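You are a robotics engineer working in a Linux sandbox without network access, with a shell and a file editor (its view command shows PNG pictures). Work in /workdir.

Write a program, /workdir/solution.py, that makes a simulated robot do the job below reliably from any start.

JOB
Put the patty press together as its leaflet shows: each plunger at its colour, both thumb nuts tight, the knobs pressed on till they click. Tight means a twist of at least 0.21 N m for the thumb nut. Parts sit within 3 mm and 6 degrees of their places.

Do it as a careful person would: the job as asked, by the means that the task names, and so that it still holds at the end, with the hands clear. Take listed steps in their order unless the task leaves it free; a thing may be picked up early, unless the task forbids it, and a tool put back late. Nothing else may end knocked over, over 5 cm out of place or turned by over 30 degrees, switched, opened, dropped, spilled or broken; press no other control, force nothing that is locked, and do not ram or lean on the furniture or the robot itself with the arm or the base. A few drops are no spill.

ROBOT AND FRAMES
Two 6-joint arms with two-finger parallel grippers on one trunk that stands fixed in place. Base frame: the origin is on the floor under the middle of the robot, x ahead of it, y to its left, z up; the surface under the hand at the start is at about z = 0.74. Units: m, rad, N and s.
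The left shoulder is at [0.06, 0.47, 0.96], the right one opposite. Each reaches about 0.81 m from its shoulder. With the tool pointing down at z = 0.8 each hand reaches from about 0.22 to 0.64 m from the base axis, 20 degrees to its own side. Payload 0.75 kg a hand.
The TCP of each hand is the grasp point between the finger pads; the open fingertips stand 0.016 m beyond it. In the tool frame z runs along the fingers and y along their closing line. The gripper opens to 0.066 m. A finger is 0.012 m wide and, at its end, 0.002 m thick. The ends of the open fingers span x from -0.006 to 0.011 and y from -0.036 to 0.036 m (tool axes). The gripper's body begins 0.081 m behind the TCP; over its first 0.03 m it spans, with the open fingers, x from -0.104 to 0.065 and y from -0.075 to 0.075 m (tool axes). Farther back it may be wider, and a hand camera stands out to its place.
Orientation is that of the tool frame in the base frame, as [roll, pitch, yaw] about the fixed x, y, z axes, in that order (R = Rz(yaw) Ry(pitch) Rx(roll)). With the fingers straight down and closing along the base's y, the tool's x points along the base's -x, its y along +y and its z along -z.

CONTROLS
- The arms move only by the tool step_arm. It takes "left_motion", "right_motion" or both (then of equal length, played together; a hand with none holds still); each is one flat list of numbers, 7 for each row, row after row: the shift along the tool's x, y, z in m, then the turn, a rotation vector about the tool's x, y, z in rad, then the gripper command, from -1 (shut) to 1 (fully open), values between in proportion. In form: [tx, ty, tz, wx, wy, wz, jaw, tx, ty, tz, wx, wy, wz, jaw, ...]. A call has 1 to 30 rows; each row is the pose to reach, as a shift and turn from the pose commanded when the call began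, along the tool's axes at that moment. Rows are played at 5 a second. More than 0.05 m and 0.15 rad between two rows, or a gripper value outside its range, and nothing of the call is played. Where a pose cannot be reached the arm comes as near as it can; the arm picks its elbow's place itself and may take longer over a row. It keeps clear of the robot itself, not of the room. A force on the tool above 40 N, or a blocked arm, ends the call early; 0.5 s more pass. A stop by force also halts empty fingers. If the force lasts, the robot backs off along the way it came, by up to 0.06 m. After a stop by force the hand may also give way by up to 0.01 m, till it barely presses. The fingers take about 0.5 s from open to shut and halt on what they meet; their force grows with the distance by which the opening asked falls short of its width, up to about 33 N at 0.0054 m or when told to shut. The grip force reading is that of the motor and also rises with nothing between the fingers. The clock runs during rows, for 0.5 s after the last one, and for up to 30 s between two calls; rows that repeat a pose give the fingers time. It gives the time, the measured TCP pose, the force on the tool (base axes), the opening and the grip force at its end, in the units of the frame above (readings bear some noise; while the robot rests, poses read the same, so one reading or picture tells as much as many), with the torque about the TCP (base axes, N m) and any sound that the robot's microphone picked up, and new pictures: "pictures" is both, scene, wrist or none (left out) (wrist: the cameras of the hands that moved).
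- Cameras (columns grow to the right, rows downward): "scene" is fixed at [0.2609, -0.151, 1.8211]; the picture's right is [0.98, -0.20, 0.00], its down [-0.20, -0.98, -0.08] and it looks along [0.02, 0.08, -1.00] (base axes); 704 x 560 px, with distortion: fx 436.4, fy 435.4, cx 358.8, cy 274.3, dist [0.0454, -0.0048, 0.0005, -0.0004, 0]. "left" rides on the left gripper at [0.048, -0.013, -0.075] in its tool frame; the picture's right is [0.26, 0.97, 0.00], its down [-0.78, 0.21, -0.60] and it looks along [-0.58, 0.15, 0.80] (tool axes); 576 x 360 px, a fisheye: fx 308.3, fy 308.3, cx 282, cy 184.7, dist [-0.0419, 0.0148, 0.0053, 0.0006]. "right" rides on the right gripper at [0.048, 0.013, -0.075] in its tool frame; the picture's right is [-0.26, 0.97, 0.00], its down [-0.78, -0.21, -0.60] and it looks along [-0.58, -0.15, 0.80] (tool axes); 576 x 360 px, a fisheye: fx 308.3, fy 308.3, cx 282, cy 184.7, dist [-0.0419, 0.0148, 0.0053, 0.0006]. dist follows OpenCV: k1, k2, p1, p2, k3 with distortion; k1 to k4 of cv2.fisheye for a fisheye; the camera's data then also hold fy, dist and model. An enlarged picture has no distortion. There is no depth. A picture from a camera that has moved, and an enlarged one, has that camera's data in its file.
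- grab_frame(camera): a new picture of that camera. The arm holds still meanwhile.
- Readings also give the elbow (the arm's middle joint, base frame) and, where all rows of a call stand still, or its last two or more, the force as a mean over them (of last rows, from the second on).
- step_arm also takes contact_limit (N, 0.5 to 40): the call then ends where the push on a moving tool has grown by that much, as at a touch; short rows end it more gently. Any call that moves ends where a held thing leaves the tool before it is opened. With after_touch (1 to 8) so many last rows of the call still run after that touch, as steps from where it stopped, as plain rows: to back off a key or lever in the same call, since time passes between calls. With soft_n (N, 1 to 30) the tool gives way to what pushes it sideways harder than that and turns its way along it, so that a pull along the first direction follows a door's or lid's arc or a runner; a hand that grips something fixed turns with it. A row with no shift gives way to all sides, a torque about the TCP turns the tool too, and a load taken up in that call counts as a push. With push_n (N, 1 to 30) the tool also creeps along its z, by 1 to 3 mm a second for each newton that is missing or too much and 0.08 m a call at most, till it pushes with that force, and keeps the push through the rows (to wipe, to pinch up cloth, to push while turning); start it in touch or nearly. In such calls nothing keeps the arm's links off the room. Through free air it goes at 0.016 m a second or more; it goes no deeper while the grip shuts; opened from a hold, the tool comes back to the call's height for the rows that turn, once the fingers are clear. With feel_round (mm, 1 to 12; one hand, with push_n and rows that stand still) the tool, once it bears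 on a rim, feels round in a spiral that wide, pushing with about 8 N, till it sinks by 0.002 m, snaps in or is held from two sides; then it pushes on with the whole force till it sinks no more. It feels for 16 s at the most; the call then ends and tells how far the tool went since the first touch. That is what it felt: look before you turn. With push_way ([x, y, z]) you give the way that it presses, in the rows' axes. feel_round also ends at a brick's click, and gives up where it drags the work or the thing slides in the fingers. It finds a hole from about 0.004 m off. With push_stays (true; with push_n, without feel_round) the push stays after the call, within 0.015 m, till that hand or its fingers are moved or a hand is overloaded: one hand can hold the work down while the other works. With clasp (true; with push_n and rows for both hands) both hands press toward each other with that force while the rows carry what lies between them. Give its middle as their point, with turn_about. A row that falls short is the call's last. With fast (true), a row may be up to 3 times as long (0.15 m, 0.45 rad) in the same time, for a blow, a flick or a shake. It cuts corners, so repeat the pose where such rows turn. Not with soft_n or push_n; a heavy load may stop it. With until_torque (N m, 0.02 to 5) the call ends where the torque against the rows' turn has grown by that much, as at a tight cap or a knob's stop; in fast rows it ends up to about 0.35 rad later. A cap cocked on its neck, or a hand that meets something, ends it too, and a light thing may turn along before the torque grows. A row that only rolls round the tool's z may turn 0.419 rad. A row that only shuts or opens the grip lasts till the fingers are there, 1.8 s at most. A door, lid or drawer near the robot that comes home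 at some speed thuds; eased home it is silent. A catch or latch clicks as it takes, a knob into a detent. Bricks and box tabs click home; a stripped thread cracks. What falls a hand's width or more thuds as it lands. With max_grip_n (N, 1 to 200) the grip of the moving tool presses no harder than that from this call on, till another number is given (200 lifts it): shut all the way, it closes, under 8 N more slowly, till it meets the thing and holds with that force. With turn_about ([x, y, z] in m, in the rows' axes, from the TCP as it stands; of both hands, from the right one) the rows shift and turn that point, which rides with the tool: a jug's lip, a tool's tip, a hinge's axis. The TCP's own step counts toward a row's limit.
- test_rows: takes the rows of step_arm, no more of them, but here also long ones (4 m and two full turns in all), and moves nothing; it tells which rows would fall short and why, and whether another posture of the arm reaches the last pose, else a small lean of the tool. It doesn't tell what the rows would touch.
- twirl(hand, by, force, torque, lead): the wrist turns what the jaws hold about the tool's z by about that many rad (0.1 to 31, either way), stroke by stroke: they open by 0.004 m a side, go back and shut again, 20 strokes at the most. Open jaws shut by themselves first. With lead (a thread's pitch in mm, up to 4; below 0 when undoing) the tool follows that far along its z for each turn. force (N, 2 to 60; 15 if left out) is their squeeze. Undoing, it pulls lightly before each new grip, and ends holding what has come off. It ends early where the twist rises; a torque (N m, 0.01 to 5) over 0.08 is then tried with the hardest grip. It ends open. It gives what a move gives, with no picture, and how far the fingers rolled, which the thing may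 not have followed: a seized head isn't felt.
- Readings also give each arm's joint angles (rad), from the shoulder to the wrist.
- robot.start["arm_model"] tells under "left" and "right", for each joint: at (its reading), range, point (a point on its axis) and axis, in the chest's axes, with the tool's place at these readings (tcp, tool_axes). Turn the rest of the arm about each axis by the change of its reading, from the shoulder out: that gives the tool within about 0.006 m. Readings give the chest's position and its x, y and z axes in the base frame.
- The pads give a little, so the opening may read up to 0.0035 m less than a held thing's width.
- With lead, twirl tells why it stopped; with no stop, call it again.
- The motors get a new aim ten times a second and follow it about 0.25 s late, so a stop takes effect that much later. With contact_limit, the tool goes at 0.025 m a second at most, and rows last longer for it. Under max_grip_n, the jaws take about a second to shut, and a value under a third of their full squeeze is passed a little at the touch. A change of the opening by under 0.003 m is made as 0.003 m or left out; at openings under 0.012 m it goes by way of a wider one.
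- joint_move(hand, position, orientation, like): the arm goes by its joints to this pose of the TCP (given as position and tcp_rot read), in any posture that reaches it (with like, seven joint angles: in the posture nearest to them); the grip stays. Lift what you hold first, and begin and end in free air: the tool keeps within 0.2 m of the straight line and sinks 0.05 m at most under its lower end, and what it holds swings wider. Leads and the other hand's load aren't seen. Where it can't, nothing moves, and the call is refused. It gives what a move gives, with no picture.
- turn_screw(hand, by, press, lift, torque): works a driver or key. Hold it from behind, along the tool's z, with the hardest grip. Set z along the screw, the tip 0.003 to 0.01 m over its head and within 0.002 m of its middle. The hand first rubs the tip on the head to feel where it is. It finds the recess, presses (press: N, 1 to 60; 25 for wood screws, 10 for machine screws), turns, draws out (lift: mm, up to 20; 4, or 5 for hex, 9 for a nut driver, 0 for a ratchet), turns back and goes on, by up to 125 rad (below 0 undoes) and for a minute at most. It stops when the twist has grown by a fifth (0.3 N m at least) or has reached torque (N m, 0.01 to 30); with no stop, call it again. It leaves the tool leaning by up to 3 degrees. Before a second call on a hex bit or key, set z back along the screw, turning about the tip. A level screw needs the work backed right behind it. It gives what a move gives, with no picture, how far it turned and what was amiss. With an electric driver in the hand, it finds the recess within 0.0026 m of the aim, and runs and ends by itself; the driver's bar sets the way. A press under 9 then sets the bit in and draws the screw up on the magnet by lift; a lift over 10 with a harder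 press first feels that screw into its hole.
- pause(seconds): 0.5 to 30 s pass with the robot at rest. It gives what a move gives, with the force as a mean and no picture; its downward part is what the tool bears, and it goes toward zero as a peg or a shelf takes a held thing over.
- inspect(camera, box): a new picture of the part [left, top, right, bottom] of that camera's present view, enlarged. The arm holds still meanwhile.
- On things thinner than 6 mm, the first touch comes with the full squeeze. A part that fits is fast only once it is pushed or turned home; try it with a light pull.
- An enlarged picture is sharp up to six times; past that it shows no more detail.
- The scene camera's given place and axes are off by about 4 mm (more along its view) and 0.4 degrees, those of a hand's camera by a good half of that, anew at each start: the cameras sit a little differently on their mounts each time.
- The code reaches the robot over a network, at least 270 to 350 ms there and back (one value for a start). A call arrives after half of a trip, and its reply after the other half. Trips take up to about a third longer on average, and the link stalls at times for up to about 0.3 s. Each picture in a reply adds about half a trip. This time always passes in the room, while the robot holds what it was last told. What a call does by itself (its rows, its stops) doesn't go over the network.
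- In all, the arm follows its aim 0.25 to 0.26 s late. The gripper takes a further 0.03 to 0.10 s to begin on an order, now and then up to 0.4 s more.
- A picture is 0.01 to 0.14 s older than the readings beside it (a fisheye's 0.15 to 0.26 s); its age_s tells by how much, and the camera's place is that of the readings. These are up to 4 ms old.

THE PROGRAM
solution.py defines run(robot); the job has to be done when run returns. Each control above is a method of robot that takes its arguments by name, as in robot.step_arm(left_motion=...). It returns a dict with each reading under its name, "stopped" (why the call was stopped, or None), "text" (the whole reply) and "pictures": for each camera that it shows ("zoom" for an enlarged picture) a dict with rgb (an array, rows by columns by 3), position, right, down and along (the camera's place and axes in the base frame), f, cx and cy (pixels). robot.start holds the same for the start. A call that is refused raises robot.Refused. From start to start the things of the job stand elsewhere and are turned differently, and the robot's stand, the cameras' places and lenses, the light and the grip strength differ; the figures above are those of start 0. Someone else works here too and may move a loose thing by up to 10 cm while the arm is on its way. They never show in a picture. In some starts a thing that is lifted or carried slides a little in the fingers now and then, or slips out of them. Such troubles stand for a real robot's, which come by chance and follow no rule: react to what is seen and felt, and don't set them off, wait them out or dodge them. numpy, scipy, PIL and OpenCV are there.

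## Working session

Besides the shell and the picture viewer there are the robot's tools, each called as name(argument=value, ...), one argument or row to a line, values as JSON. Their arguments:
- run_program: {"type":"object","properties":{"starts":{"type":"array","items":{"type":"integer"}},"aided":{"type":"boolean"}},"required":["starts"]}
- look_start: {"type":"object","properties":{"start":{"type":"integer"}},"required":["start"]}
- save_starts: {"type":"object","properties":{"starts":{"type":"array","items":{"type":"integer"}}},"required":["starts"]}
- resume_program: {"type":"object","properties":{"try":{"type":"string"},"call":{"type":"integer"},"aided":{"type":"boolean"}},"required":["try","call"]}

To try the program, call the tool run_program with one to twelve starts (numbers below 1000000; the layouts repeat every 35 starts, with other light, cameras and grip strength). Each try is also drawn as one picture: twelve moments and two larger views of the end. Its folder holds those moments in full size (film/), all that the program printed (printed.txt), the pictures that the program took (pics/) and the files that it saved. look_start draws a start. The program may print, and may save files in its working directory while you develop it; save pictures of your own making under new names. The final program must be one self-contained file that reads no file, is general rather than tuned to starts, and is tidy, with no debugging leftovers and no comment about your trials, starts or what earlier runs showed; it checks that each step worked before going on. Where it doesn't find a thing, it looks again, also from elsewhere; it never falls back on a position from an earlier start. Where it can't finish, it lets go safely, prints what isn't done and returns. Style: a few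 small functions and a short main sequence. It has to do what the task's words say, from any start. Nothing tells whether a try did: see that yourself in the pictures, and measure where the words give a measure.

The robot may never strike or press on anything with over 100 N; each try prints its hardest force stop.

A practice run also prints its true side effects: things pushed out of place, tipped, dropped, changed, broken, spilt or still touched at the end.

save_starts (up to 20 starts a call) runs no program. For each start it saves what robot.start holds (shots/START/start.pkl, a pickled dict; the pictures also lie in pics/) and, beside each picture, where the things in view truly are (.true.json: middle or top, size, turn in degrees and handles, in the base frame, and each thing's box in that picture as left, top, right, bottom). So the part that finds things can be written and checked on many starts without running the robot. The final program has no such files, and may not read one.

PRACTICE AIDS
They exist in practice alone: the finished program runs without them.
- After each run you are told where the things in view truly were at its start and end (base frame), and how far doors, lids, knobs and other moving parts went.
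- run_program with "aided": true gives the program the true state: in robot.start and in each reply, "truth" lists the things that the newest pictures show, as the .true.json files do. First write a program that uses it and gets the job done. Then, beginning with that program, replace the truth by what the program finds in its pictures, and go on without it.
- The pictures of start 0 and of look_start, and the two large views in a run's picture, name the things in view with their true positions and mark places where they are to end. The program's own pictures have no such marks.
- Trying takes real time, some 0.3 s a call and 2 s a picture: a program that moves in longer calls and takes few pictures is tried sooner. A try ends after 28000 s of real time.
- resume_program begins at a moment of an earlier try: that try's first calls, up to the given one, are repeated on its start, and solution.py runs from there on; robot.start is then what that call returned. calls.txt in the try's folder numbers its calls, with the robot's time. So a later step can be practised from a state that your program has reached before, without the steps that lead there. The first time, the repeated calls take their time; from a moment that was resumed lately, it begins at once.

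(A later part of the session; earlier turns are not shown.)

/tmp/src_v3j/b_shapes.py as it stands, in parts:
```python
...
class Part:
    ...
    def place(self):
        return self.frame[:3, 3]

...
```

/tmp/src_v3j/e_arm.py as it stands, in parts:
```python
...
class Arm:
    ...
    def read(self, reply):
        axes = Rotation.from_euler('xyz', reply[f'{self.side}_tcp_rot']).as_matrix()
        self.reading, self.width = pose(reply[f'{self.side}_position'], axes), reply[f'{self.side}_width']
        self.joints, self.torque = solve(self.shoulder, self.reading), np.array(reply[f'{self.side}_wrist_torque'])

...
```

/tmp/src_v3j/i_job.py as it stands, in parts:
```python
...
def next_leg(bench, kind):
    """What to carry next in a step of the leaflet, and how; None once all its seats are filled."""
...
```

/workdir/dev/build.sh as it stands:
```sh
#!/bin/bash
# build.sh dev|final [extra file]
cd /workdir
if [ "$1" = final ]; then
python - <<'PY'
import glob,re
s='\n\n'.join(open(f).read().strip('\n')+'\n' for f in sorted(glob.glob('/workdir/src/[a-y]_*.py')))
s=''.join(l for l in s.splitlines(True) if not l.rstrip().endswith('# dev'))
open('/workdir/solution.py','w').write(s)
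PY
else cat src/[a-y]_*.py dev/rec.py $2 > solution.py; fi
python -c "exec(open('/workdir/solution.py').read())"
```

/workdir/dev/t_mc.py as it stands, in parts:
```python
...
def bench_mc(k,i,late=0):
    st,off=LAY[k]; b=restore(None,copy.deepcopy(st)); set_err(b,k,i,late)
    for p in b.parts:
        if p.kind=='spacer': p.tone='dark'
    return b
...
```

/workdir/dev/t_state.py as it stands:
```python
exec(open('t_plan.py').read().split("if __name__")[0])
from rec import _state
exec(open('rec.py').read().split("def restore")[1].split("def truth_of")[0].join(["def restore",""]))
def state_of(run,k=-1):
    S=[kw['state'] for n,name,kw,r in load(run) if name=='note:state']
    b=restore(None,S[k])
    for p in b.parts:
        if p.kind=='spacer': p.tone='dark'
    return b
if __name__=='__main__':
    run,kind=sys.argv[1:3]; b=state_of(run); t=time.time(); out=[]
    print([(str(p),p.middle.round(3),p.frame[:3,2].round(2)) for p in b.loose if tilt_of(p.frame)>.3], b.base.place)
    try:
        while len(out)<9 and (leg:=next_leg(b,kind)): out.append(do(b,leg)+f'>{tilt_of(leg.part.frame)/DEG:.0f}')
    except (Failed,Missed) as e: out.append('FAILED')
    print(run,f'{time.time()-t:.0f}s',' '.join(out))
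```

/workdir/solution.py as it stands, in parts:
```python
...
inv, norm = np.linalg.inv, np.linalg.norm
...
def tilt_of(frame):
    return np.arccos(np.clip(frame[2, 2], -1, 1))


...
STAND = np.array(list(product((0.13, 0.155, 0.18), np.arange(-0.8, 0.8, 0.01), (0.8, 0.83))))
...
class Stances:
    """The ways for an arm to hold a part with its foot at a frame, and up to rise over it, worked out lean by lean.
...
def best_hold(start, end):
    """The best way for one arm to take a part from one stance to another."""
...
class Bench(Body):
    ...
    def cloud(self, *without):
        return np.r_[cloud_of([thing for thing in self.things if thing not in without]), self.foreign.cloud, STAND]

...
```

```bash
cd /workdir/dev; export OMP_NUM_THREADS=1; ls -lat /tmp/*.txt /tmp/*.log /tmp/*.out 2>/dev/null | head; ps aux --sort=-%cpu | head -5; nproc
```

```text
-rw-r--r-- 1 agent agent 8704 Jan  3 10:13 /tmp/nuts.txt
-rw-r--r-- 1 agent agent 2274 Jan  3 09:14 /tmp/mc_all.txt
-rw-r--r-- 1 agent agent 9458 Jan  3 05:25 /tmp/all.txt
-rw-r--r-- 1 agent agent  879 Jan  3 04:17 /tmp/n0.txt
-rw-r--r-- 1 agent agent  790 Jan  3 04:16 /tmp/n1.txt
-rw-r--r-- 1 agent agent 2062 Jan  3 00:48 /tmp/r1.txt
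-rw-r--r-- 1 agent agent 1967 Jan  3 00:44 /tmp/r2.txt
-rw-r--r-- 1 agent agent 1220 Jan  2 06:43 /tmp/s0.txt
-rw-r--r-- 1 agent agent 1182 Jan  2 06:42 /tmp/s1.txt
-rw-r--r-- 1 agent agent  639 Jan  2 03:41 /tmp/g0.txt
USER       PID %CPU %MEM    VSZ   RSS TTY      STAT START   TIME COMMAND
root         1  0.4  0.3  65548 13600 ?        S<Ll 11:38   0:33 /process_api --firecracker-init --addr 0.0.0.0:2024 --max-ws-buffer-size 32768 --block-local-connections --log-vsock-port 5002 --control-vsock-port 5001 --listen-vsock-port 2024 --tcp-readiness-only --auth-required
root       462  0.3  0.0      0     0 ?        I    11:38   0:24 [kdamond.0]
root      3847  0.0  0.0      0     0 ?        I    13:07   0:00 [kworker/1:2-virtio_vsock]
1
```

```bash
cd /workdir/dev; export OMP_NUM_THREADS=1; cat /tmp/mc_all.txt; cat > tmp6.py <<'EOF'
import sys; sys.argv=['x']
exec(open('t_mc.py').read().rsplit("if __name__",1)[0])
b=bench_mc(4,0)
for kind in ('disc','ring'):
    for n in range(12):
        t=time.time(); leg=next_leg(b,kind)
        if not leg: break
        p0=leg.part.place.round(3); s=do(b,leg); print(s,leg.team[0].arm.side,round(leg.cost,1),p0,leg.part.place.round(3),round(time.time()-t),flush=True)
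EOF
timeout 560 python tmp6.py
```

```text
2 0 131s 21 di*:0,0h11(0) di*:20,20h11(1) ri:44,44h35(10) ri*:0,0h29(0) sp*:24,24h41(1)
2 51 141s 21 di*:0,0h11(0) di*:20,20h11(1) ri:44,44h35(10) ri*:0,0h29(0) sp*:24,24h41(1)
11 0 76s 19 ri:48,48h29(7) pl*:0,0h50(0) kn*:0,0h19(0)
11 51 77s 19 ri:48,48h29(7) pl*:0,0h50(0) kn*:0,0h19(0)
4 0 413s 24 di*:12,12h11(0) di*:0,0h10(0) ri*:0,0h29(0) sp*:20,20h41(1) ri*:52,52h29(7) pl*:16,16h50(1) kn*:0,0h19(0)
4 51 218s 23 di*:12,12h11(0) di*:0,0h10(0) ri*:0,0h29(0) ri*:56,56h35(12) ri:40,40h29(8) pl*:20,20h50(1) kn*:0,0h19(0)
14 0 91s 20 pl:44,44h50(7) pl*:24,24h50(1) pl*:0,0h50(0) kn*:0,0h19(0)
14 51 89s 20 pl:44,44h50(7) pl*:28,28h50(2) pl*:0,0h50(0) kn*:0,0h19(0)
20 0 94s 20 pl*:0,0h50(0) kn*:0,0h19(0) kn*:0,0h19(0)
20 51 83s 20 pl*:0,0h50(0) kn*:0,0h19(0) kn*:0,0h19(0)
<string>:16: RuntimeWarning: invalid value encountered in arccos
23 0 78s 19 ri*:0,0h29(0) sp*:44,44h41(6)
23 51 79s 19 ri*:0,0h29(0) sp*:44,44h41(6)
21 0 77s 21 pl*:0,0h50(0) pl*:8,8h50(0) sp*:40,40h41(5) kn*:0,0h19(0)
21 51 76s 21 pl*:0,0h50(0) pl*:12,12h50(0) sp*:40,40h41(5) kn*:0,0h19(0)
8 0 79s 19 di*:8,8h11(0) sp*:12,12h41(0)
8 51 78s 19 di*:4,4h10(0) sp*:12,12h41(0)
13 0 82s 20 pl*:0,0h50(0) kn*:0,0h19(0) kn*:0,0h19(0)
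13 51 80s 20 pl*:0,0h50(0) kn*:0,0h19(0) kn*:0,0h19(0)
0 0 71s 18 ri*:12,12h29(0)
0 51 61s 18 ri*:12,12h29(0)
1 0 57s 17 
1 51 56s 17 
3 0 69s 20 pl*:0,0h50(0) kn*:0,0h19(0) kn*:0,0h19(0)
3 51 69s 20 pl*:4,4h50(0) kn*:0,0h19(0) kn*:0,0h19(0)
5 0 114s 19 di*:0,0h10(0) sp*:36,36h41(4)
5 51 116s 19 di*:0,0h10(0) sp*:36,36h41(4)
6 0 77s 17 
6 51 72s 17 
9 0 60s 17 
9 51 61s 17 
10 0 74s 19 di*:0,0h10(0) sp*:32,32h41(2)
10 51 74s 19 di*:0,0h10(0) sp*:32,32h41(2)
12 0 129s 21 pl*:0,0h50(0) sp*:12,12h41(0) kn*:0,0h19(0) kn*:0,0h19(0)
12 51 127s 21 pl*:0,0h50(0) sp*:12,12h41(0) kn*:0,0h19(0) kn*:0,0h19(0)
15 0 87s 20 pl*:32,32h50(7) kn*:0,0h19(0) kn*:0,0h19(0)
15 51 92s 20 pl*:32,32h50(7) kn*:0,0h19(0) kn*:0,0h19(0)
16 0 55s 17 
16 51 54s 17 
17 0 65s 18 ri*:0,0h29(0)
17 51 62s 18 ri*:0,0h29(0)
18 0 64s 18 kn*:0,0h19(0)
18 51 61s 18 kn*:0,0h19(0)
19 0 65s 17 
19 51 62s 17 
22 0 81s 20 pl*:0,0h50(0) kn*:0,0h19(0) kn*:0,0h19(0)
22 51 85s 20 pl*:0,0h50(0) kn*:0,0h19(0) kn*:0,0h19(0)
24 0 100s 17 ba:12,12h10(1)/28,28h10(9)
24 51 82s 17 ba:12,12h10(1)/28,28h10(9)
di*:12,12h11(0) left 7.2 [0.644 0.323 0.74 ] [0.398 0.674 0.74 ] 27
di:44,44h11(5) left 4.9 [0.398 0.674 0.74 ] [ 0.578 -0.026  0.754] 6
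di*:0,0h10(0) left 7.4 [0.387 0.148 0.74 ] [0.38 0.08 0.74] 7
di:40,40h11(6) left 5.6 [0.454 0.318 0.74 ] [0.578 0.04  0.754] 6
di:16,16h10(5) right 5.4 [0.38 0.08 0.74] [ 0.578 -0.092  0.754] 7
ri*:0,0h29(0) left 3.6 [0.501 0.217 0.74 ] [0.38 0.08 0.74] 8
ri:32,32h29(3) left 3.0 [0.63  0.227 0.74 ] [0.578 0.04  0.754] 5
ri*:56,56h35(11) left 22.2 [0.711 0.116 0.74 ] [0.56  0.206 0.74 ] 57
ri:44,44h35(9) left 8.8 [0.56  0.206 0.74 ] [ 0.578 -0.026  0.754] 6
ri:20,20h29(1) right 1.2 [0.38 0.08 0.74] [ 0.578 -0.092  0.754] 6
```

```bash
cd /workdir/dev; export OMP_NUM_THREADS=1; python t_mc.py plan 1 11 14 15 21 23 24 5 10 8 12 20 > /tmp/mc_j.txt 2>&1; cat /tmp/mc_j.txt
```

```text
Still running in the background as job /tmp/bash_jobs.1000/96ea75a95535 (pid 4327).
```

```bash
cat /tmp/mc_j.txt; cd /workdir; dev/build.sh dev; df -h /workdir | tail -1
```

```text
11 0 60s 19 ri:48,48h29(7) pl*:0,0h50(0) kn*:0,0h19(0)
14 0 69s 20 pl:44,44h50(7) pl*:24,24h50(1) pl*:0,0h50(0) kn*:0,0h19(0)
15 0 74s 20 pl*:32,32h50(7) kn*:0,0h19(0) kn*:0,0h19(0)
21 0 66s 21 pl*:0,0h50(0) pl*:8,8h50(0) sp*:40,40h41(5) kn*:0,0h19(0)
<string>:16: RuntimeWarning: invalid value encountered in arccos
23 0 69s 19 ri*:0,0h29(0) sp*:44,44h41(6)
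24 0 49s 17 ba:12,12h10(1)/28,28h10(9)
5 0 100s 19 di*:0,0h10(0) sp*:36,36h41(4)
10 0 67s 19 di*:0,0h10(0) sp*:32,32h41(2)
8 0 131s 20 di*:8,8h11(0) di*:20,20h11(1) sp*:12,12h41(0)
12 0 109s 21 pl*:0,0h50(0) sp*:12,12h41(0) kn*:0,0h19(0) kn*:0,0h19(0)
20 0 71s 20 pl*:0,0h50(0) kn*:0,0h19(0) kn*:0,0h19(0)
/dev/vda        252G  5.0G   77G   7% /
```

run_program(
  starts=[212,142,253,40],
  aided=true,
)

```text
start 212: the program ran to its end; ended at 2652 s after 969 calls; force stops 0; side effects: none; picture: runs/047_start212/film.png
truly, at the start (base frame, m): ejector disc middle [0.358, 0.266, 0.747], turned 160.0 degrees; mould ring middle [0.516, 0.114, 0.761], turned 179.0 degrees; red plunger middle [0.506, -0.273, 0.792], turned 80.0 degrees; ejector disc middle [0.5, 0.246, 0.747], turned -122.0 degrees; mould ring middle [0.373, 0.152, 0.761], turned 83.0 degrees; yellow plunger middle [0.418, -0.278, 0.792], turned -86.0 degrees; ejector disc middle [0.616, 0.15, 0.747], turned 164.0 degrees; mould ring middle [0.632, 0.02, 0.761], turned -157.0 degrees; green plunger middle [0.632, -0.233, 0.792], turned 4.0 degrees; bridge bar middle [0.431, -0.053, 0.746], turned -90.0 degrees; spacer tube middle [0.376, 0.027, 0.767], turned 85.0 degrees; spacer tube middle [0.627, -0.131, 0.767], turned -159.0 degrees; red plunger knob middle [0.348, -0.379, 0.753], turned 33.0 degrees; yellow plunger knob middle [0.431, -0.364, 0.753], turned 18.0 degrees; green plunger knob middle [0.571, -0.37, 0.753], turned 167.0 degrees; thumb nut middle [0.364, -0.053, 0.747], turned 51.0 degrees
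truly, at the end (base frame, m): mould ring middle [0.519, -0.009, 0.775], turned 159.0 degrees; red plunger middle [0.52, -0.008, 0.821], turned 92.0 degrees; mould ring middle [0.518, -0.142, 0.775], turned 54.0 degrees; yellow plunger middle [0.518, -0.076, 0.821], turned -75.0 degrees; mould ring middle [0.518, -0.076, 0.775], turned -168.0 degrees; green plunger middle [0.518, -0.142, 0.821], turned 16.0 degrees; bridge bar middle [0.518, -0.075, 0.815], turned -91.0 degrees; spacer tube middle [0.516, -0.194, 0.781], turned 58.0 degrees; spacer tube middle [0.519, 0.042, 0.781], turned -123.0 degrees; red plunger knob middle [0.52, -0.008, 0.876], turned 136.0 degrees; yellow plunger knob middle [0.518, -0.076, 0.876], turned 43.0 degrees; green plunger knob middle [0.518, -0.142, 0.876], turned -169.0 degrees; thumb nut middle [0.519, 0.042, 0.828], turned 63.0 degrees; thumb nut middle [0.517, -0.194, 0.828], turned -72.0 degrees; ketchup sample middle [0.405, 0.435, 0.76], turned -90.0 degrees; tasting board middle [0.497, 0.655, 0.753], turned -90.0 degrees
The patty press is put together.

start 142: the program ran to its end; ended at 683 s after 290 calls; force stops 0; side effects: none; picture: runs/047_start142/film.png
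truly, at the start (base frame, m): ejector disc middle [0.358, 0.265, 0.747], turned 160.0 degrees; mould ring middle [0.516, 0.114, 0.761], turned 179.0 degrees; red plunger middle [0.506, -0.273, 0.792], turned 80.0 degrees; ejector disc middle [0.5, 0.246, 0.747], turned -122.0 degrees; mould ring middle [0.373, 0.152, 0.761], turned 83.0 degrees; yellow plunger middle [0.417, -0.278, 0.792], turned -86.0 degrees; ejector disc middle [0.616, 0.15, 0.747], turned 164.0 degrees; mould ring middle [0.632, 0.02, 0.761], turned -157.0 degrees; green plunger middle [0.632, -0.233, 0.792], turned 4.0 degrees; bridge bar middle [0.431, -0.053, 0.746], turned -90.0 degrees; spacer tube middle [0.376, 0.027, 0.767], turned 85.0 degrees; spacer tube middle [0.627, -0.132, 0.767], turned -159.0 degrees; red plunger knob middle [0.348, -0.379, 0.753], turned 32.0 degrees; yellow plunger knob middle [0.431, -0.364, 0.753], turned 18.0 degrees; green plunger knob middle [0.571, -0.37, 0.753], turned 167.0 degrees; thumb nut middle [0.364, -0.053, 0.747], turned 51.0 degrees
truly, at the end (base frame, m): 
Looking again: the disc is not where it was.
Looking again: stopped in row 5 (left hand): the held thing left the tool; the commanded pose is now the measured one.
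Looking again: no way was found to bring a ring to its place.
Looking again: no way was found to bring a ring to its place.
Looking again: no way was found to bring a ring to its place.
Looking again: no way was found to bring a ring to its place.
Looking again: no way was found to bring a ring to its place.
Looking again: no way was found to bring a ring to its place.
Not done: not every ring could be fitted; no plunger is on; no spacer is on; no bar is on; no nut is on; no knob is on.

start 253: the program ran to its end; ended at 2616 s after 978 calls; force stops 0; side effects: none; picture: runs/047_start253/film.png
truly, at the start (base frame, m): ejector disc middle [0.609, 0.268, 0.747], turned -137.0 degrees; mould ring middle [0.31, 0.111, 0.761], turned 145.0 degrees; red plunger middle [0.5, -0.255, 0.792], turned -74.0 degrees; ejector disc middle [0.61, 0.167, 0.747], turned -47.0 degrees; mould ring middle [0.637, 0.039, 0.761], turned 65.0 degrees; yellow plunger middle [0.367, -0.249, 0.792], turned 107.0 degrees; ejector disc middle [0.632, -0.065, 0.747], turned -149.0 degrees; mould ring middle [0.375, 0.2, 0.761], turned -2.0 degrees; green plunger middle [0.536, -0.339, 0.792], turned 93.0 degrees; bridge bar middle [0.414, 0.012, 0.746], turned -87.0 degrees; spacer tube middle [0.604, -0.194, 0.767], turned 61.0 degrees; spacer tube middle [0.431, -0.238, 0.767], turned -26.0 degrees; red plunger knob middle [0.347, -0.357, 0.753], turned 107.0 degrees; yellow plunger knob middle [0.416, -0.345, 0.753], turned -61.0 degrees; green plunger knob middle [0.546, -0.409, 0.753], turned -86.0 degrees; thumb nut middle [0.355, -0.042, 0.747], turned 165.0 degrees
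truly, at the end (base frame, m): mould ring middle [0.518, -0.141, 0.775], turned 135.0 degrees; red plunger middle [0.52, -0.008, 0.821], turned -65.0 degrees; mould ring middle [0.518, -0.076, 0.775], turned 63.0 degrees; yellow plunger middle [0.517, -0.077, 0.821], turned 111.0 degrees; mould ring middle [0.52, -0.009, 0.775], turned 12.0 degrees; green plunger middle [0.517, -0.142, 0.821], turned 112.0 degrees; bridge bar middle [0.518, -0.075, 0.815], turned -91.0 degrees; spacer tube middle [0.52, 0.043, 0.781], turned 113.0 degrees; spacer tube middle [0.517, -0.194, 0.781], turned -26.0 degrees; red plunger knob middle [0.52, -0.008, 0.876], turned -169.0 degrees; yellow plunger knob middle [0.517, -0.077, 0.876], turned -40.0 degrees; green plunger knob middle [0.517, -0.142, 0.876], turned -57.0 degrees; thumb nut middle [0.519, 0.043, 0.828], turned 175.0 degrees; thumb nut middle [0.517, -0.193, 0.828], turned -35.0 degrees; ketchup sample middle [0.405, 0.435, 0.76], turned -90.0 degrees; tasting board middle [0.497, 0.655, 0.753], turned -90.0 degrees
The patty press is put together.

start 40: the program ran to its end; ended at 2678 s after 988 calls; force stops 0; side effects: none; picture: runs/047_start40/film.png
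truly, at the start (base frame, m): ejector disc middle [0.384, 0.275, 0.747], turned -118.0 degrees; mould ring middle [0.504, 0.118, 0.761], turned -145.0 degrees; red plunger middle [0.41, -0.263, 0.792], turned 78.0 degrees; ejector disc middle [0.485, 0.227, 0.747], turned 85.0 degrees; mould ring middle [0.618, -0.034, 0.761], turned -12.0 degrees; yellow plunger middle [0.314, -0.286, 0.792], turned -178.0 degrees; ejector disc middle [0.408, 0.161, 0.747], turned -126.0 degrees; mould ring middle [0.318, 0.124, 0.761], turned 50.0 degrees; green plunger middle [0.547, -0.276, 0.792], turned -113.0 degrees; bridge bar middle [0.365, -0.075, 0.746], turned -90.0 degrees; spacer tube middle [0.321, 0.223, 0.767], turned -165.0 degrees; spacer tube middle [0.652, 0.108, 0.767], turned 41.0 degrees; red plunger knob middle [0.343, -0.381, 0.753], turned -38.0 degrees; yellow plunger knob middle [0.418, -0.334, 0.753], turned 126.0 degrees; green plunger knob middle [0.628, -0.275, 0.753], turned 140.0 degrees; thumb nut middle [0.294, -0.033, 0.747], turned -91.0 degrees
truly, at the end (base frame, m): mould ring middle [0.471, -0.008, 0.775], turned -156.0 degrees; red plunger middle [0.471, -0.008, 0.821], turned 106.0 degrees; mould ring middle [0.47, -0.14, 0.775], turned -73.0 degrees; yellow plunger middle [0.47, -0.074, 0.821], turned -171.0 degrees; mould ring middle [0.47, -0.075, 0.775], turned 35.0 degrees; green plunger middle [0.47, -0.14, 0.821], turned -95.0 degrees; bridge bar middle [0.47, -0.075, 0.815], turned -90.0 degrees; spacer tube middle [0.471, 0.042, 0.781], turned -167.0 degrees; spacer tube middle [0.47, -0.194, 0.781], turned -56.0 degrees; red plunger knob middle [0.471, -0.008, 0.876], turned 44.0 degrees; yellow plunger knob middle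 [0.47, -0.074, 0.876], turned 146.0 degrees; green plunger knob middle [0.47, -0.14, 0.876], turned 159.0 degrees; thumb nut middle [0.47, 0.043, 0.828], turned -91.0 degrees; thumb nut middle [0.47, -0.193, 0.828], turned -162.0 degrees; ketchup sample middle [0.355, 0.435, 0.76], turned -90.0 degrees; tasting board middle [0.447, 0.655, 0.753], turned -90.0 degrees
Looking again: stopped in row 6 (right hand): the held thing left the tool; the commanded pose is now the measured one.
The patty press is put together.
```

```bash
cd /workdir; python dev/sm.py '047*' | cut -c1-400; grep -v "locate\|mount" runs/047_start142/log.txt | awk '/plan ring/{p=1} p' | cut -c1-200 | head -40
```

```text
047_start142 
   !23 the disc is not where it was
    di* di* di di di 
   !182 stopped in row 5 (left hand): the held thing left the tool; the commanded pose is now the measured one
    ri[q0.0@196] ri[q0.0@217] 
   !241 no way was found to bring a ring to its place
    
   !254 no way was found to bring a ring to its place
    
   !263 no way was found to bring a ring to its place
    
   !272 no way was found to bring a ring to its place
    
   !281 no way was found to bring a ring to its place
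    
   !290 no way was found to bring a ring to its place
    set() []
047_start212 di* di* di di di ri[q0.0@139] ri* ri[q0.0@187] ri pl pl pl sp* sp sp ba(4@407) nu T2186:-0.37 T36:-0.05 nu T2197:-0.31 T54:-0.36 kn P24 kn P24 kn P20 {'snap'} []
047_start253 di* di(2@47) di di ri[q0.0@123] ri ri pl pl pl sp* sp sp ba(3@372) nu T2218:0.01 T153:-0.16 T54:-0.14 nu(3@622) T2211:-0.20 T48:-0.31 kn P24 kn P16 kn P20 {'snap'} []
047_start40 di* di di di ri ri ri pl pl pl sp* sp 
   !333 stopped in row 6 (right hand): the held thing left the tool; the commanded pose is now the measured one
    sp* sp(2@377) ba nu T2152:-0.37 T635:-0.08 T236:-0.26 T36:-0.28 nu T2183:-0.37 T37:-0.41 kn P28 kn P28 kn(3@944)[q0.0@944] P24 {'snap'} []
172 plan ring 8.82 [[left 44.00 44.00 [0.75 -0.02] [0.87 -0.47]]] 
172 route 21.91 3
174 refit ring 0.81 [-0.09 0.05 0.00 0.00 0.00 0.00] 234
175 refit ring 0.84 [0.00 0.01 0.00 0.00 0.00 0.00] 265
176 align 0 [[-0.94 0.51 -2.54 -0.63 1.41 3.37]] [-1.02]
177 descent [[-0.66 -1.46 3.83]]
179 align 1 [[-0.01 0.67 -1.10 -1.37 -4.69 0.86]] [-0.43]
180 closed [54.20]
181 route 21.57 4
182 TEXT [stopped in row 5 (left hand): the held thing left the tool; the commanded pose is now the measured one]
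182 MISSED stopped in row 5 (left hand): the held thing left the tool; the commanded pose is now the measured one 
184 OFF 7.50 True
184 route 40.00 1
196 survey kept 16
196 survey 17 [0.52 -0.06 0.74] []
196 plan ring 2.85 [[right 36.00 36.00 [0.81 0.29] [1.46 0.47]]] 
196 route 29.38 1
198 refit ring 0.71 [-0.01 0.13 0.00 0.00 0.00 0.00] 236
199 refit ring 0.76 [0.03 0.09 0.00 0.00 0.00 0.00] 282
201 align 1 [[-0.74 0.53 0.75 -1.08 -4.15 4.78]] [-0.69]
202 descent [[-1.91 0.37 -2.99]]
203 align 0 [[-0.98 -0.36 -1.37 3.68 -0.11 3.35]] [-1.05]
204 closed [54.20]
205 OFF 6.98 False
205 route 39.51 7
206 grip ring 0.81 [364] [1.48 1.10 -0.22 0.91 -0.66 -0.23]
206 refit disc 0.00 [-0.01 -0.06 0.02 0.00 -0.00 -0.00] 8
207 grip ring 0.81 [364] [-0.51 0.01 -0.01 0.08 0.02 -0.18]
212 align 4 [[-0.46 0.54 -0.12 0.23 -2.80 2.46]] [-2.69]
213 lower 12.00 [[0.28 -1.03 9.69]]
214 lower 8.00 [[0.23 -1.36 5.39]]
215 lower -1.50 [[0.58 -0.70 -0.71]]
217 refit ring 0.85 [-0.84 -0.15 -0.68 -0.00 0.72 -0.00] 265
217 placed ring [0.00 -0.00 -0.71] 0.85 true [0.516, 0.114, 0.761] tilt 0 yaw 179.0
217 plan ring 2.63 [[left 28.00 28.00 [1.49 0.38] [0.83 0.54]]] 
217 route 33.18 3
219 route 35.29 1
221 refit ring 0.78 [0.02 -0.01 0.00 0.00 0.00 0.00] 268
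222 refit ring 0.72 [0.03 0.04 0.00 0.00 0.00 0.00] 317
225 align 2 [[0.03 0.56 -0.23 -0.97 -2.50 2.70]] [-1.27]
```

View /workdir/runs/047_start142/film.png

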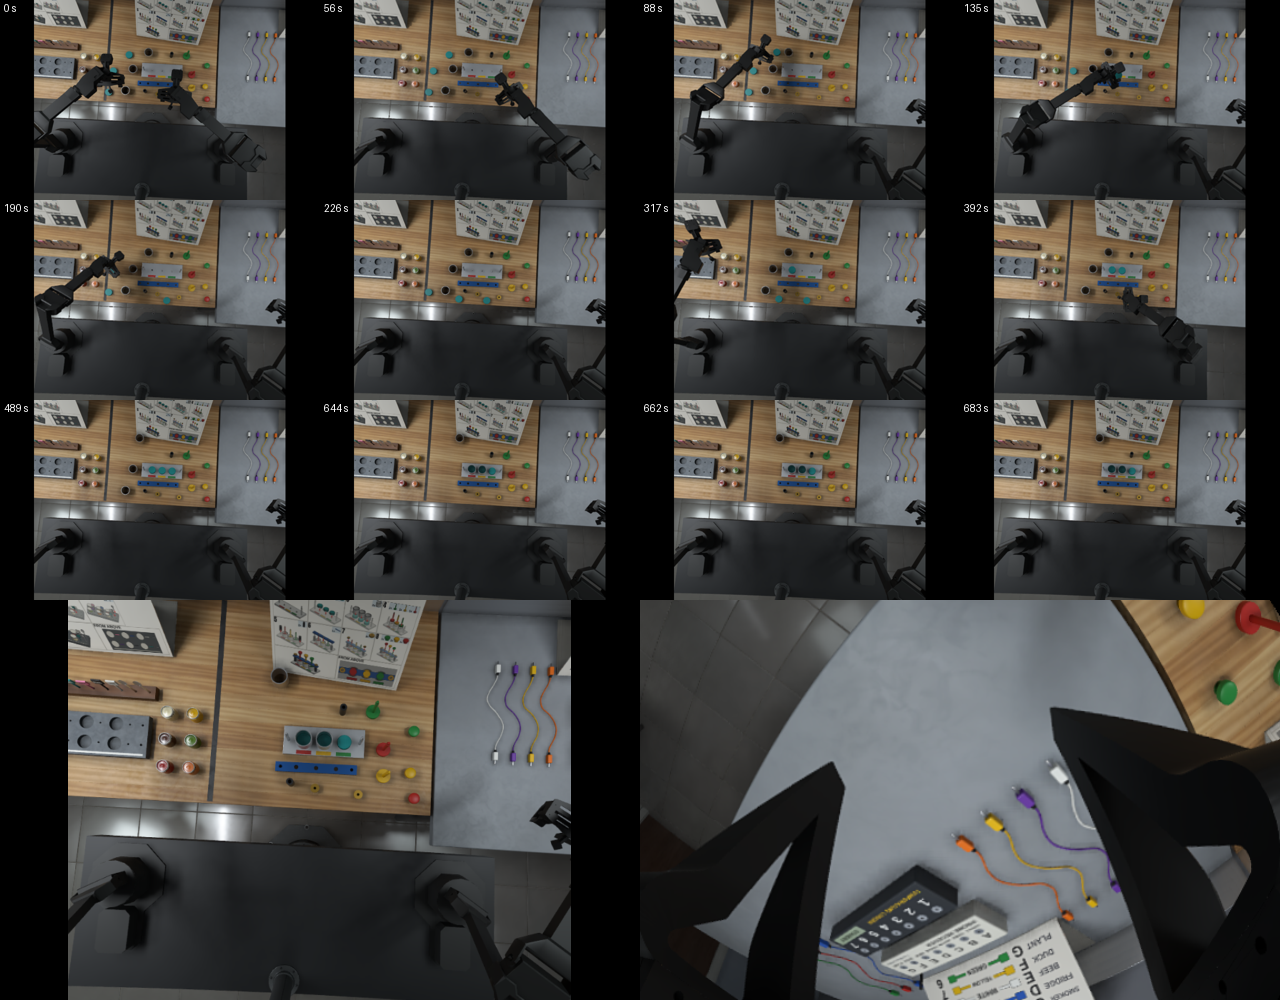

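```bash
cd /workdir; dev/build.sh final; diff -r src /tmp/src_v3j && echo same_as_v3j; grep -nE "\b(log|note|truth_of|Rec)\(|DEBUG|# dev|open\(|truth" solution.py; python - <<'EOF'
import ast,builtins,symtable
src=open('/workdir/solution.py').read(); g={}; exec(src,g)
def walk(t):
    for s in t.get_symbols():
        if s.is_global() and s.is_referenced() and s.get_name() not in g and not hasattr(builtins,s.get_name()): print('UNDEFINED',t.get_name(),s.get_name())
    for c in t.get_children(): walk(c)
walk(symtable.symtable(src,'s','exec')); print(len(src.splitlines()),'lines')
EOF
cp solution.py /tmp/final_v3j.py; cd dev; OMP_NUM_THREADS=1 timeout 60 python - <<'EOF'
import sys; sys.argv=['x']
exec(open('t_state.py').read().rsplit("if __name__",1)[0])
b=state_of('047_start142'); p=[p for p in b.loose if p.kind=='ring'][0]
print(p.place.round(3),tilt_of(p.frame),[norm((p.place-a.shoulder)[:2]).round(3) for a in b.arms],norm(b.foreign.cloud[:,:2]-p.place[:2],axis=1).min())
for cl in (b.cloud(p),STAND): print([best_hold(*[Stances(a,p,p.frame,cl)]*2).cost for a in b.arms])
EOF
```

```text
same_as_v3j
251:    warm, cool = np.log(red / green), np.log(blue / green)
280:    warm, cool = np.log(pixels[:, 0] / pixels[:, 1]), np.log(pixels[:, 2] / pixels[:, 1])
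UNDEFINED top y
UNDEFINED top kind
UNDEFINED top shapes
UNDEFINED top corners
UNDEFINED top radius
UNDEFINED top tone
UNDEFINED top sizes
1731 lines
[0.724 0.097 0.74 ] 0.0 [np.float64(0.762), np.float64(0.873)] 0.040276757691999045
[inf, inf]
[inf, inf]
```

run_program(
  starts=[25,26],
)

```text
start 25: the program ran to its end; ended at 2288 s after 830 calls; force stops 0; side effects: none; picture: runs/048_start25/film.png
truly, at the start (base frame, m): ejector disc middle [0.275, 0.475, 0.747], turned 36.0 degrees; mould ring middle [0.302, 0.339, 0.761], turned -144.0 degrees; red plunger middle [0.427, -0.101, 0.792], turned -44.0 degrees; ejector disc middle [0.455, 0.397, 0.747], turned -178.0 degrees; mould ring middle [0.599, 0.444, 0.761], turned 4.0 degrees; yellow plunger middle [0.269, 0.009, 0.792], turned 34.0 degrees; ejector disc middle [0.577, 0.229, 0.747], turned -81.0 degrees; mould ring middle [0.536, 0.354, 0.761], turned -124.0 degrees; green plunger middle [0.566, -0.125, 0.792], turned -89.0 degrees; bridge bar middle [0.383, 0.185, 0.746], turned -91.0 degrees; spacer tube middle [0.579, 0.153, 0.767], turned -149.0 degrees; spacer tube middle [0.34, 0.014, 0.767], turned 139.0 degrees; red plunger knob middle [0.314, -0.161, 0.753], turned -28.0 degrees; yellow plunger knob middle [0.306, -0.083, 0.753], turned 116.0 degrees; green plunger knob middle [0.445, -0.188, 0.753], turned 139.0 degrees; thumb nut middle [0.325, 0.246, 0.747], turned 12.0 degrees
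truly, at the end (base frame, m): mould ring middle [0.47, 0.124, 0.775], turned -143.0 degrees; red plunger middle [0.471, 0.19, 0.821], turned -11.0 degrees; mould ring middle [0.472, 0.06, 0.775], turned -39.0 degrees; yellow plunger middle [0.47, 0.124, 0.821], turned 60.0 degrees; mould ring middle [0.471, 0.19, 0.775], turned -145.0 degrees; green plunger middle [0.471, 0.06, 0.821], turned -69.0 degrees; bridge bar middle [0.471, 0.125, 0.815], turned -90.0 degrees; spacer tube middle [0.47, 0.006, 0.781], turned 179.0 degrees; spacer tube middle [0.47, 0.243, 0.781], turned 168.0 degrees; red plunger knob middle [0.471, 0.19, 0.876], turned 6.0 degrees; yellow plunger knob middle [0.47, 0.124, 0.876], turned 140.0 degrees; green plunger knob middle [0.471, 0.06, 0.876], turned -174.0 degrees; thumb nut middle [0.47, 0.243, 0.828], turned 15.0 degrees; thumb nut middle [0.471, 0.007, 0.828], turned -109.0 degrees; ketchup sample middle [0.355, 0.635, 0.76], turned -90.0 degrees; burger sauce sample middle [0.355, 0.553, 0.76], turned -90.0 degrees
The patty press is put together.

start 26: the program ran to its end; ended at 2834 s after 1123 calls; force stops 0; side effects: none; picture: runs/048_start26/film.png
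truly, at the start (base frame, m): ejector disc middle [0.495, 0.396, 0.747], turned 144.0 degrees; mould ring middle [0.387, 0.378, 0.761], turned -76.0 degrees; red plunger middle [0.542, -0.073, 0.792], turned 24.0 degrees; ejector disc middle [0.539, 0.308, 0.747], turned 96.0 degrees; mould ring middle [0.683, 0.416, 0.761], turned 84.0 degrees; yellow plunger middle [0.368, -0.045, 0.792], turned -95.0 degrees; ejector disc middle [0.678, 0.213, 0.747], turned 176.0 degrees; mould ring middle [0.675, 0.137, 0.761], turned 169.0 degrees; green plunger middle [0.635, -0.073, 0.792], turned 20.0 degrees; bridge bar middle [0.399, 0.16, 0.746], turned -88.0 degrees; spacer tube middle [0.717, 0.273, 0.767], turned -155.0 degrees; spacer tube middle [0.331, 0.048, 0.767], turned 80.0 degrees; red plunger knob middle [0.302, -0.125, 0.753], turned 112.0 degrees; yellow plunger knob middle [0.495, -0.191, 0.753], turned -62.0 degrees; green plunger knob middle [0.594, -0.181, 0.753], turned 49.0 degrees; thumb nut middle [0.338, 0.127, 0.747], turned 123.0 degrees
truly, at the end (base frame, m): mould ring middle [0.521, 0.19, 0.775], turned 148.0 degrees; red plunger middle [0.522, 0.19, 0.821], turned 44.0 degrees; mould ring middle [0.522, 0.058, 0.775], turned 27.0 degrees; yellow plunger middle [0.522, 0.124, 0.821], turned -67.0 degrees; mould ring middle [0.521, 0.125, 0.775], turned 158.0 degrees; green plunger middle [0.522, 0.058, 0.821], turned 36.0 degrees; bridge bar middle [0.521, 0.125, 0.815], turned -90.0 degrees; spacer tube middle [0.52, 0.006, 0.781], turned 168.0 degrees; spacer tube middle [0.52, 0.243, 0.781], turned 111.0 degrees; red plunger knob middle [0.522, 0.19, 0.876], turned 148.0 degrees; yellow plunger knob middle [0.522, 0.124, 0.876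], turned -11.0 degrees; green plunger knob middle [0.522, 0.058, 0.876], turned 82.0 degrees; thumb nut middle [0.52, 0.243, 0.828], turned 136.0 degrees; thumb nut middle [0.521, 0.007, 0.828], turned -121.0 degrees; ketchup sample middle [0.405, 0.635, 0.76], turned -90.0 degrees; burger sauce sample middle [0.405, 0.553, 0.76], turned -90.0 degrees
Looking again: stopped in row 5 (left hand): the held thing left the tool; the commanded pose is now the measured one.
Looking again: stopped in row 7 (left hand): the held thing left the tool; the commanded pose is now the measured one.
Looking again: stopped in row 5 (right hand): the held thing left the tool; the commanded pose is now the measured one.
The patty press is put together.
```

```bash
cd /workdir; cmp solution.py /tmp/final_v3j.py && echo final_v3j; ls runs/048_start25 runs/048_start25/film
```

```text
final_v3j
runs/048_start25:
calls.txt
film
film.png
pics
printed.txt
solution.py

runs/048_start25/film:
00_0s.png
01_69s.png
02_129s.png
03_254s.png
04_398s.png
05_601s.png
06_761s.png
07_923s.png
08_1133s.png
09_1551s.png
10_1915s.png
11_2288s.png
```

View /workdir/runs/048_start25/film.png

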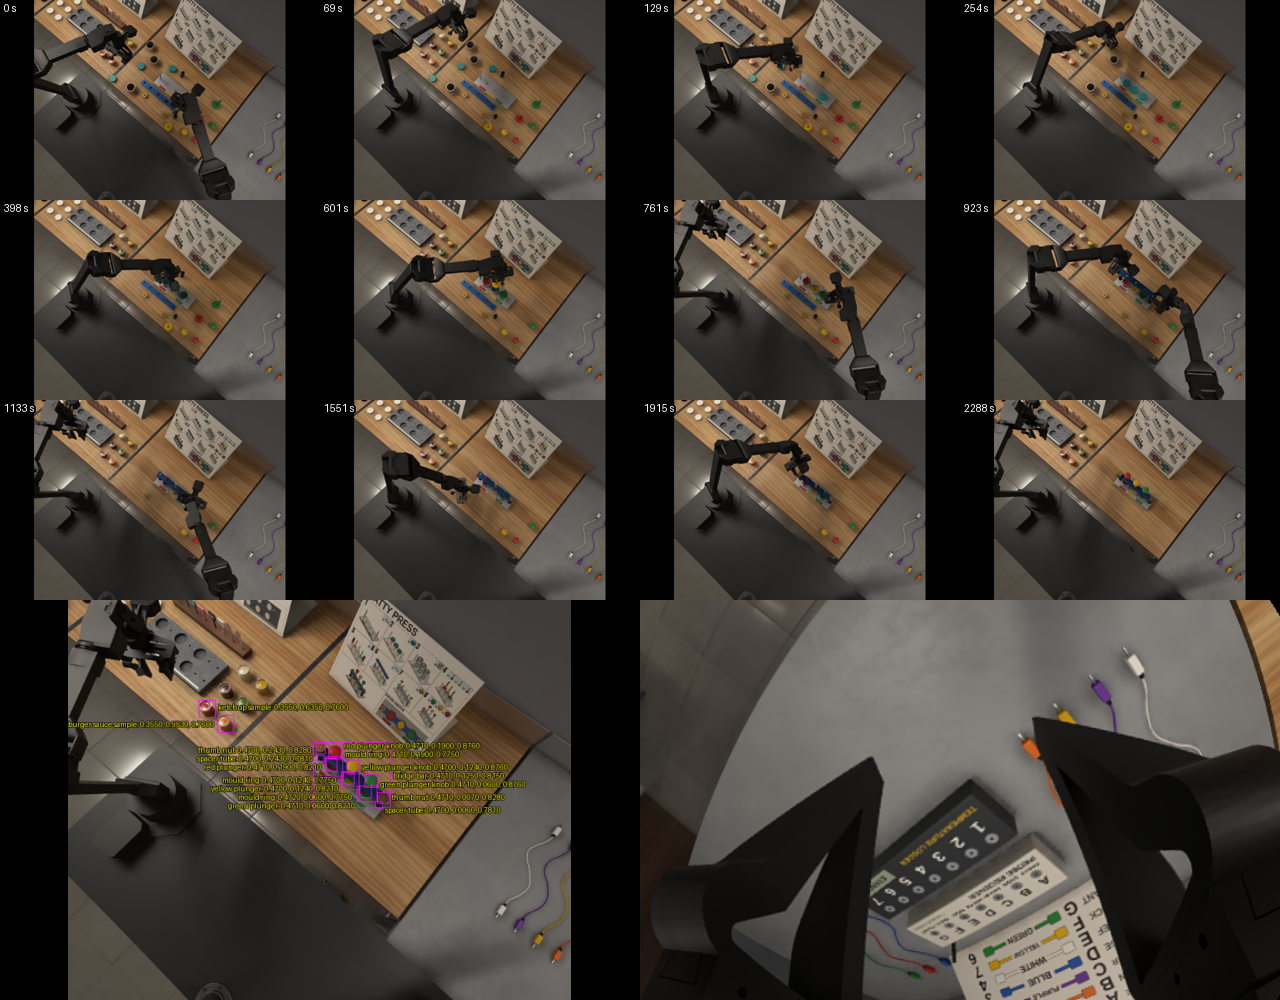

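run_program(
  starts=[27,28,29,30],
)

```text
start 27: the program ran to its end; ended at 2323 s after 881 calls; force stops 0; side effects: none; picture: runs/049_start27/film.png
truly, at the start (base frame, m): ejector disc middle [0.308, 0.288, 0.747], turned -108.0 degrees; mould ring middle [0.671, 0.298, 0.761], turned 123.0 degrees; red plunger middle [0.432, -0.168, 0.792], turned -87.0 degrees; ejector disc middle [0.413, 0.357, 0.747], turned 113.0 degrees; mould ring middle [0.515, 0.232, 0.761], turned -38.0 degrees; yellow plunger middle [0.323, -0.201, 0.792], turned 88.0 degrees; ejector disc middle [0.59, 0.363, 0.747], turned -92.0 degrees; mould ring middle [0.571, 0.139, 0.761], turned -10.0 degrees; green plunger middle [0.64, -0.084, 0.792], turned 139.0 degrees; bridge bar middle [0.375, 0.071, 0.746], turned -88.0 degrees; spacer tube middle [0.376, 0.249, 0.767], turned -169.0 degrees; spacer tube middle [0.616, 0.003, 0.767], turned -146.0 degrees; red plunger knob middle [0.435, -0.314, 0.753], turned -118.0 degrees; yellow plunger knob middle [0.321, -0.136, 0.753], turned -84.0 degrees; green plunger knob middle [0.519, -0.236, 0.753], turned 106.0 degrees; thumb nut middle [0.31, 0.112, 0.747], turned -51.0 degrees
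truly, at the end (base frame, m): mould ring middle [0.469, -0.042, 0.775], turned 85.0 degrees; red plunger middle [0.471, 0.091, 0.821], turned -46.0 degrees; mould ring middle [0.47, 0.09, 0.775], turned -55.0 degrees; yellow plunger middle [0.47, 0.025, 0.821], turned 74.0 degrees; mould ring middle [0.47, 0.025, 0.775], turned -21.0 degrees; green plunger middle [0.469, -0.042, 0.821], turned 169.0 degrees; bridge bar middle [0.471, 0.025, 0.815], turned -90.0 degrees; spacer tube middle [0.47, 0.143, 0.781], turned -170.0 degrees; spacer tube middle [0.469, -0.093, 0.781], turned -96.0 degrees; red plunger knob middle [0.471, 0.091, 0.876], turned -60.0 degrees; yellow plunger knob middle [0.47, 0.025, 0.876], turned -65.0 degrees; green plunger knob middle [0.469, -0.042, 0.876], turned 125.0 degrees; thumb nut middle [0.47, 0.143, 0.828], turned -50.0 degrees; thumb nut middle [0.47, -0.093, 0.828], turned 160.0 degrees; ketchup sample middle [0.355, 0.535, 0.76], turned -90.0 degrees; burger sauce sample middle [0.355, 0.453, 0.76], turned -90.0 degrees
The patty press is put together.

start 28: the program ran to its end; ended at 2386 s after 903 calls; force stops 0; side effects: none; picture: runs/049_start28/film.png
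truly, at the start (base frame, m): ejector disc middle [0.582, 0.064, 0.747], turned -6.0 degrees; mould ring middle [0.318, 0.208, 0.761], turned -81.0 degrees; red plunger middle [0.391, -0.21, 0.792], turned -30.0 degrees; ejector disc middle [0.404, 0.257, 0.747], turned -4.0 degrees; mould ring middle [0.56, 0.221, 0.761], turned 32.0 degrees; yellow plunger middle [0.299, -0.203, 0.792], turned 128.0 degrees; ejector disc middle [0.417, 0.338, 0.747], turned 178.0 degrees; mould ring middle [0.634, -0.01, 0.761], turned 3.0 degrees; green plunger middle [0.578, -0.219, 0.792], turned -111.0 degrees; bridge bar middle [0.371, -0.026, 0.746], turned -88.0 degrees; spacer tube middle [0.471, 0.238, 0.767], turned -149.0 degrees; spacer tube middle [0.602, -0.076, 0.767], turned -67.0 degrees; red plunger knob middle [0.29, -0.301, 0.753], turned -69.0 degrees; yellow plunger knob middle [0.387, -0.333, 0.753], turned 75.0 degrees; green plunger knob middle [0.486, -0.32, 0.753], turned 76.0 degrees; thumb nut middle [0.304, 0.095, 0.747], turned 179.0 degrees
truly, at the end (base frame, m): mould ring middle [0.47, 0.041, 0.775], turned -85.0 degrees; red plunger middle [0.471, 0.04, 0.821], turned -17.0 degrees; mould ring middle [0.469, -0.026, 0.775], turned 9.0 degrees; yellow plunger middle [0.47, -0.026, 0.821], turned 126.0 degrees; mould ring middle [0.469, -0.092, 0.775], turned 12.0 degrees; green plunger middle [0.468, -0.092, 0.821], turned -94.0 degrees; bridge bar middle [0.469, -0.026, 0.815], turned -91.0 degrees; spacer tube middle [0.471, 0.092, 0.781], turned -165.0 degrees; spacer tube middle [0.468, -0.144, 0.781], turned -65.0 degrees; red plunger knob middle [0.471, 0.04, 0.876], turned -133.0 degrees; yellow plunger knob middle [0.47, -0.026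, 0.876], turned 98.0 degrees; green plunger knob middle [0.468, -0.092, 0.876], turned 98.0 degrees; thumb nut middle [0.47, 0.092, 0.828], turned 161.0 degrees; thumb nut middle [0.468, -0.144, 0.828], turned -120.0 degrees; ketchup sample middle [0.355, 0.485, 0.76], turned -90.0 degrees; white plug middle [0.451, -0.594, 0.747], turned -90.0 degrees
The patty press is put together.

start 29: the program ran to its end; ended at 2366 s after 880 calls; force stops 0; side effects: none; picture: runs/049_start29/film.png
truly, at the start (base frame, m): ejector disc middle [0.577, 0.333, 0.747], turned -125.0 degrees; mould ring middle [0.431, 0.402, 0.761], turned 91.0 degrees; red plunger middle [0.4, -0.112, 0.792], turned -106.0 degrees; ejector disc middle [0.599, 0.053, 0.747], turned 74.0 degrees; mould ring middle [0.427, 0.29, 0.761], turned 89.0 degrees; yellow plunger middle [0.3, -0.08, 0.792], turned -46.0 degrees; ejector disc middle [0.626, 0.14, 0.747], turned -31.0 degrees; mould ring middle [0.308, 0.289, 0.761], turned -112.0 degrees; green plunger middle [0.589, -0.024, 0.792], turned 3.0 degrees; bridge bar middle [0.383, 0.095, 0.746], turned -88.0 degrees; spacer tube middle [0.549, 0.249, 0.767], turned -150.0 degrees; spacer tube middle [0.641, -0.127, 0.767], turned -86.0 degrees; red plunger knob middle [0.318, -0.196, 0.753], turned -87.0 degrees; yellow plunger knob middle [0.514, -0.136, 0.753], turned -27.0 degrees; green plunger knob middle [0.636, -0.202, 0.753], turned -173.0 degrees; thumb nut middle [0.284, 0.179, 0.747], turned -78.0 degrees
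truly, at the end (base frame, m): mould ring middle [0.471, 0.009, 0.775], turned 68.0 degrees; red plunger middle [0.471, 0.139, 0.821], turned -106.0 degrees; mould ring middle [0.47, 0.14, 0.775], turned 74.0 degrees; yellow plunger middle [0.471, 0.074, 0.821], turned -23.0 degrees; mould ring middle [0.471, 0.074, 0.775], turned -119.0 degrees; green plunger middle [0.471, 0.008, 0.821], turned 22.0 degrees; bridge bar middle [0.47, 0.074, 0.815], turned -90.0 degrees; spacer tube middle [0.469, 0.193, 0.781], turned -159.0 degrees; spacer tube middle [0.47, -0.044, 0.781], turned -77.0 degrees; red plunger knob middle [0.471, 0.139, 0.876], turned -59.0 degrees; yellow plunger knob middle [0.471, 0.074, 0.876], turned 19.0 degrees; green plunger knob middle [0.471, 0.008, 0.876], turned -149.0 degrees; thumb nut middle [0.47, -0.044, 0.828], turned -122.0 degrees; thumb nut middle [0.47, 0.192, 0.828], turned 150.0 degrees; ketchup sample middle [0.355, 0.585, 0.76], turned -90.0 degrees; burger sauce sample middle [0.355, 0.503, 0.76], turned -90.0 degrees
Looking again: the disc is not where it was.
The patty press is put together.

start 30: the program ran to its end; ended at 2483 s after 936 calls; force stops 0; side effects: none; picture: runs/049_start30/film.png
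truly, at the start (base frame, m): ejector disc middle [0.283, 0.282, 0.747], turned -50.0 degrees; mould ring middle [0.414, 0.314, 0.761], turned -69.0 degrees; red plunger middle [0.43, -0.147, 0.792], turned -78.0 degrees; ejector disc middle [0.623, 0.182, 0.747], turned -111.0 degrees; mould ring middle [0.561, 0.309, 0.761], turned -15.0 degrees; yellow plunger middle [0.317, -0.112, 0.792], turned 150.0 degrees; ejector disc middle [0.565, 0.408, 0.747], turned -19.0 degrees; mould ring middle [0.598, 0.048, 0.761], turned -132.0 degrees; green plunger middle [0.577, -0.068, 0.792], turned -158.0 degrees; bridge bar middle [0.357, 0.126, 0.746], turned -94.0 degrees; spacer tube middle [0.293, 0.041, 0.767], turned 49.0 degrees; spacer tube middle [0.661, -0.079, 0.767], turned 37.0 degrees; red plunger knob middle [0.289, -0.245, 0.753], turned -93.0 degrees; yellow plunger knob middle [0.475, -0.215, 0.753], turned 7.0 degrees; green plunger knob middle [0.616, -0.178, 0.753], turned 122.0 degrees; thumb nut middle [0.291, 0.112, 0.747], turned -107.0 degrees
truly, at the end (base frame, m): mould ring middle [0.47, 0.14, 0.775], turned -86.0 degrees; red plunger middle [0.47, 0.14, 0.821], turned -27.0 degrees; mould ring middle [0.47, 0.074, 0.775], turned -42.0 degrees; yellow plunger middle [0.471, 0.074, 0.821], turned 172.0 degrees; mould ring middle [0.47, 0.009, 0.775], turned -145.0 degrees; green plunger middle [0.47, 0.01, 0.821], turned -146.0 degrees; bridge bar middle [0.469, 0.075, 0.815], turned -90.0 degrees; spacer tube middle [0.47, 0.193, 0.781], turned 78.0 degrees; spacer tube middle [0.47, -0.044, 0.781], turned 76.0 degrees; red plunger knob middle [0.47, 0.14, 0.876], turned -47.0 degrees; yellow plunger knob middle [0.471, 0.074, 0.876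], turned 48.0 degrees; green plunger knob middle [0.47, 0.01, 0.876], turned 144.0 degrees; thumb nut middle [0.47, 0.193, 0.828], turned -109.0 degrees; thumb nut middle [0.47, -0.043, 0.828], turned -178.0 degrees; ketchup sample middle [0.355, 0.585, 0.76], turned -90.0 degrees; burger sauce sample middle [0.355, 0.503, 0.76], turned -90.0 degrees
The patty press is put together.
```

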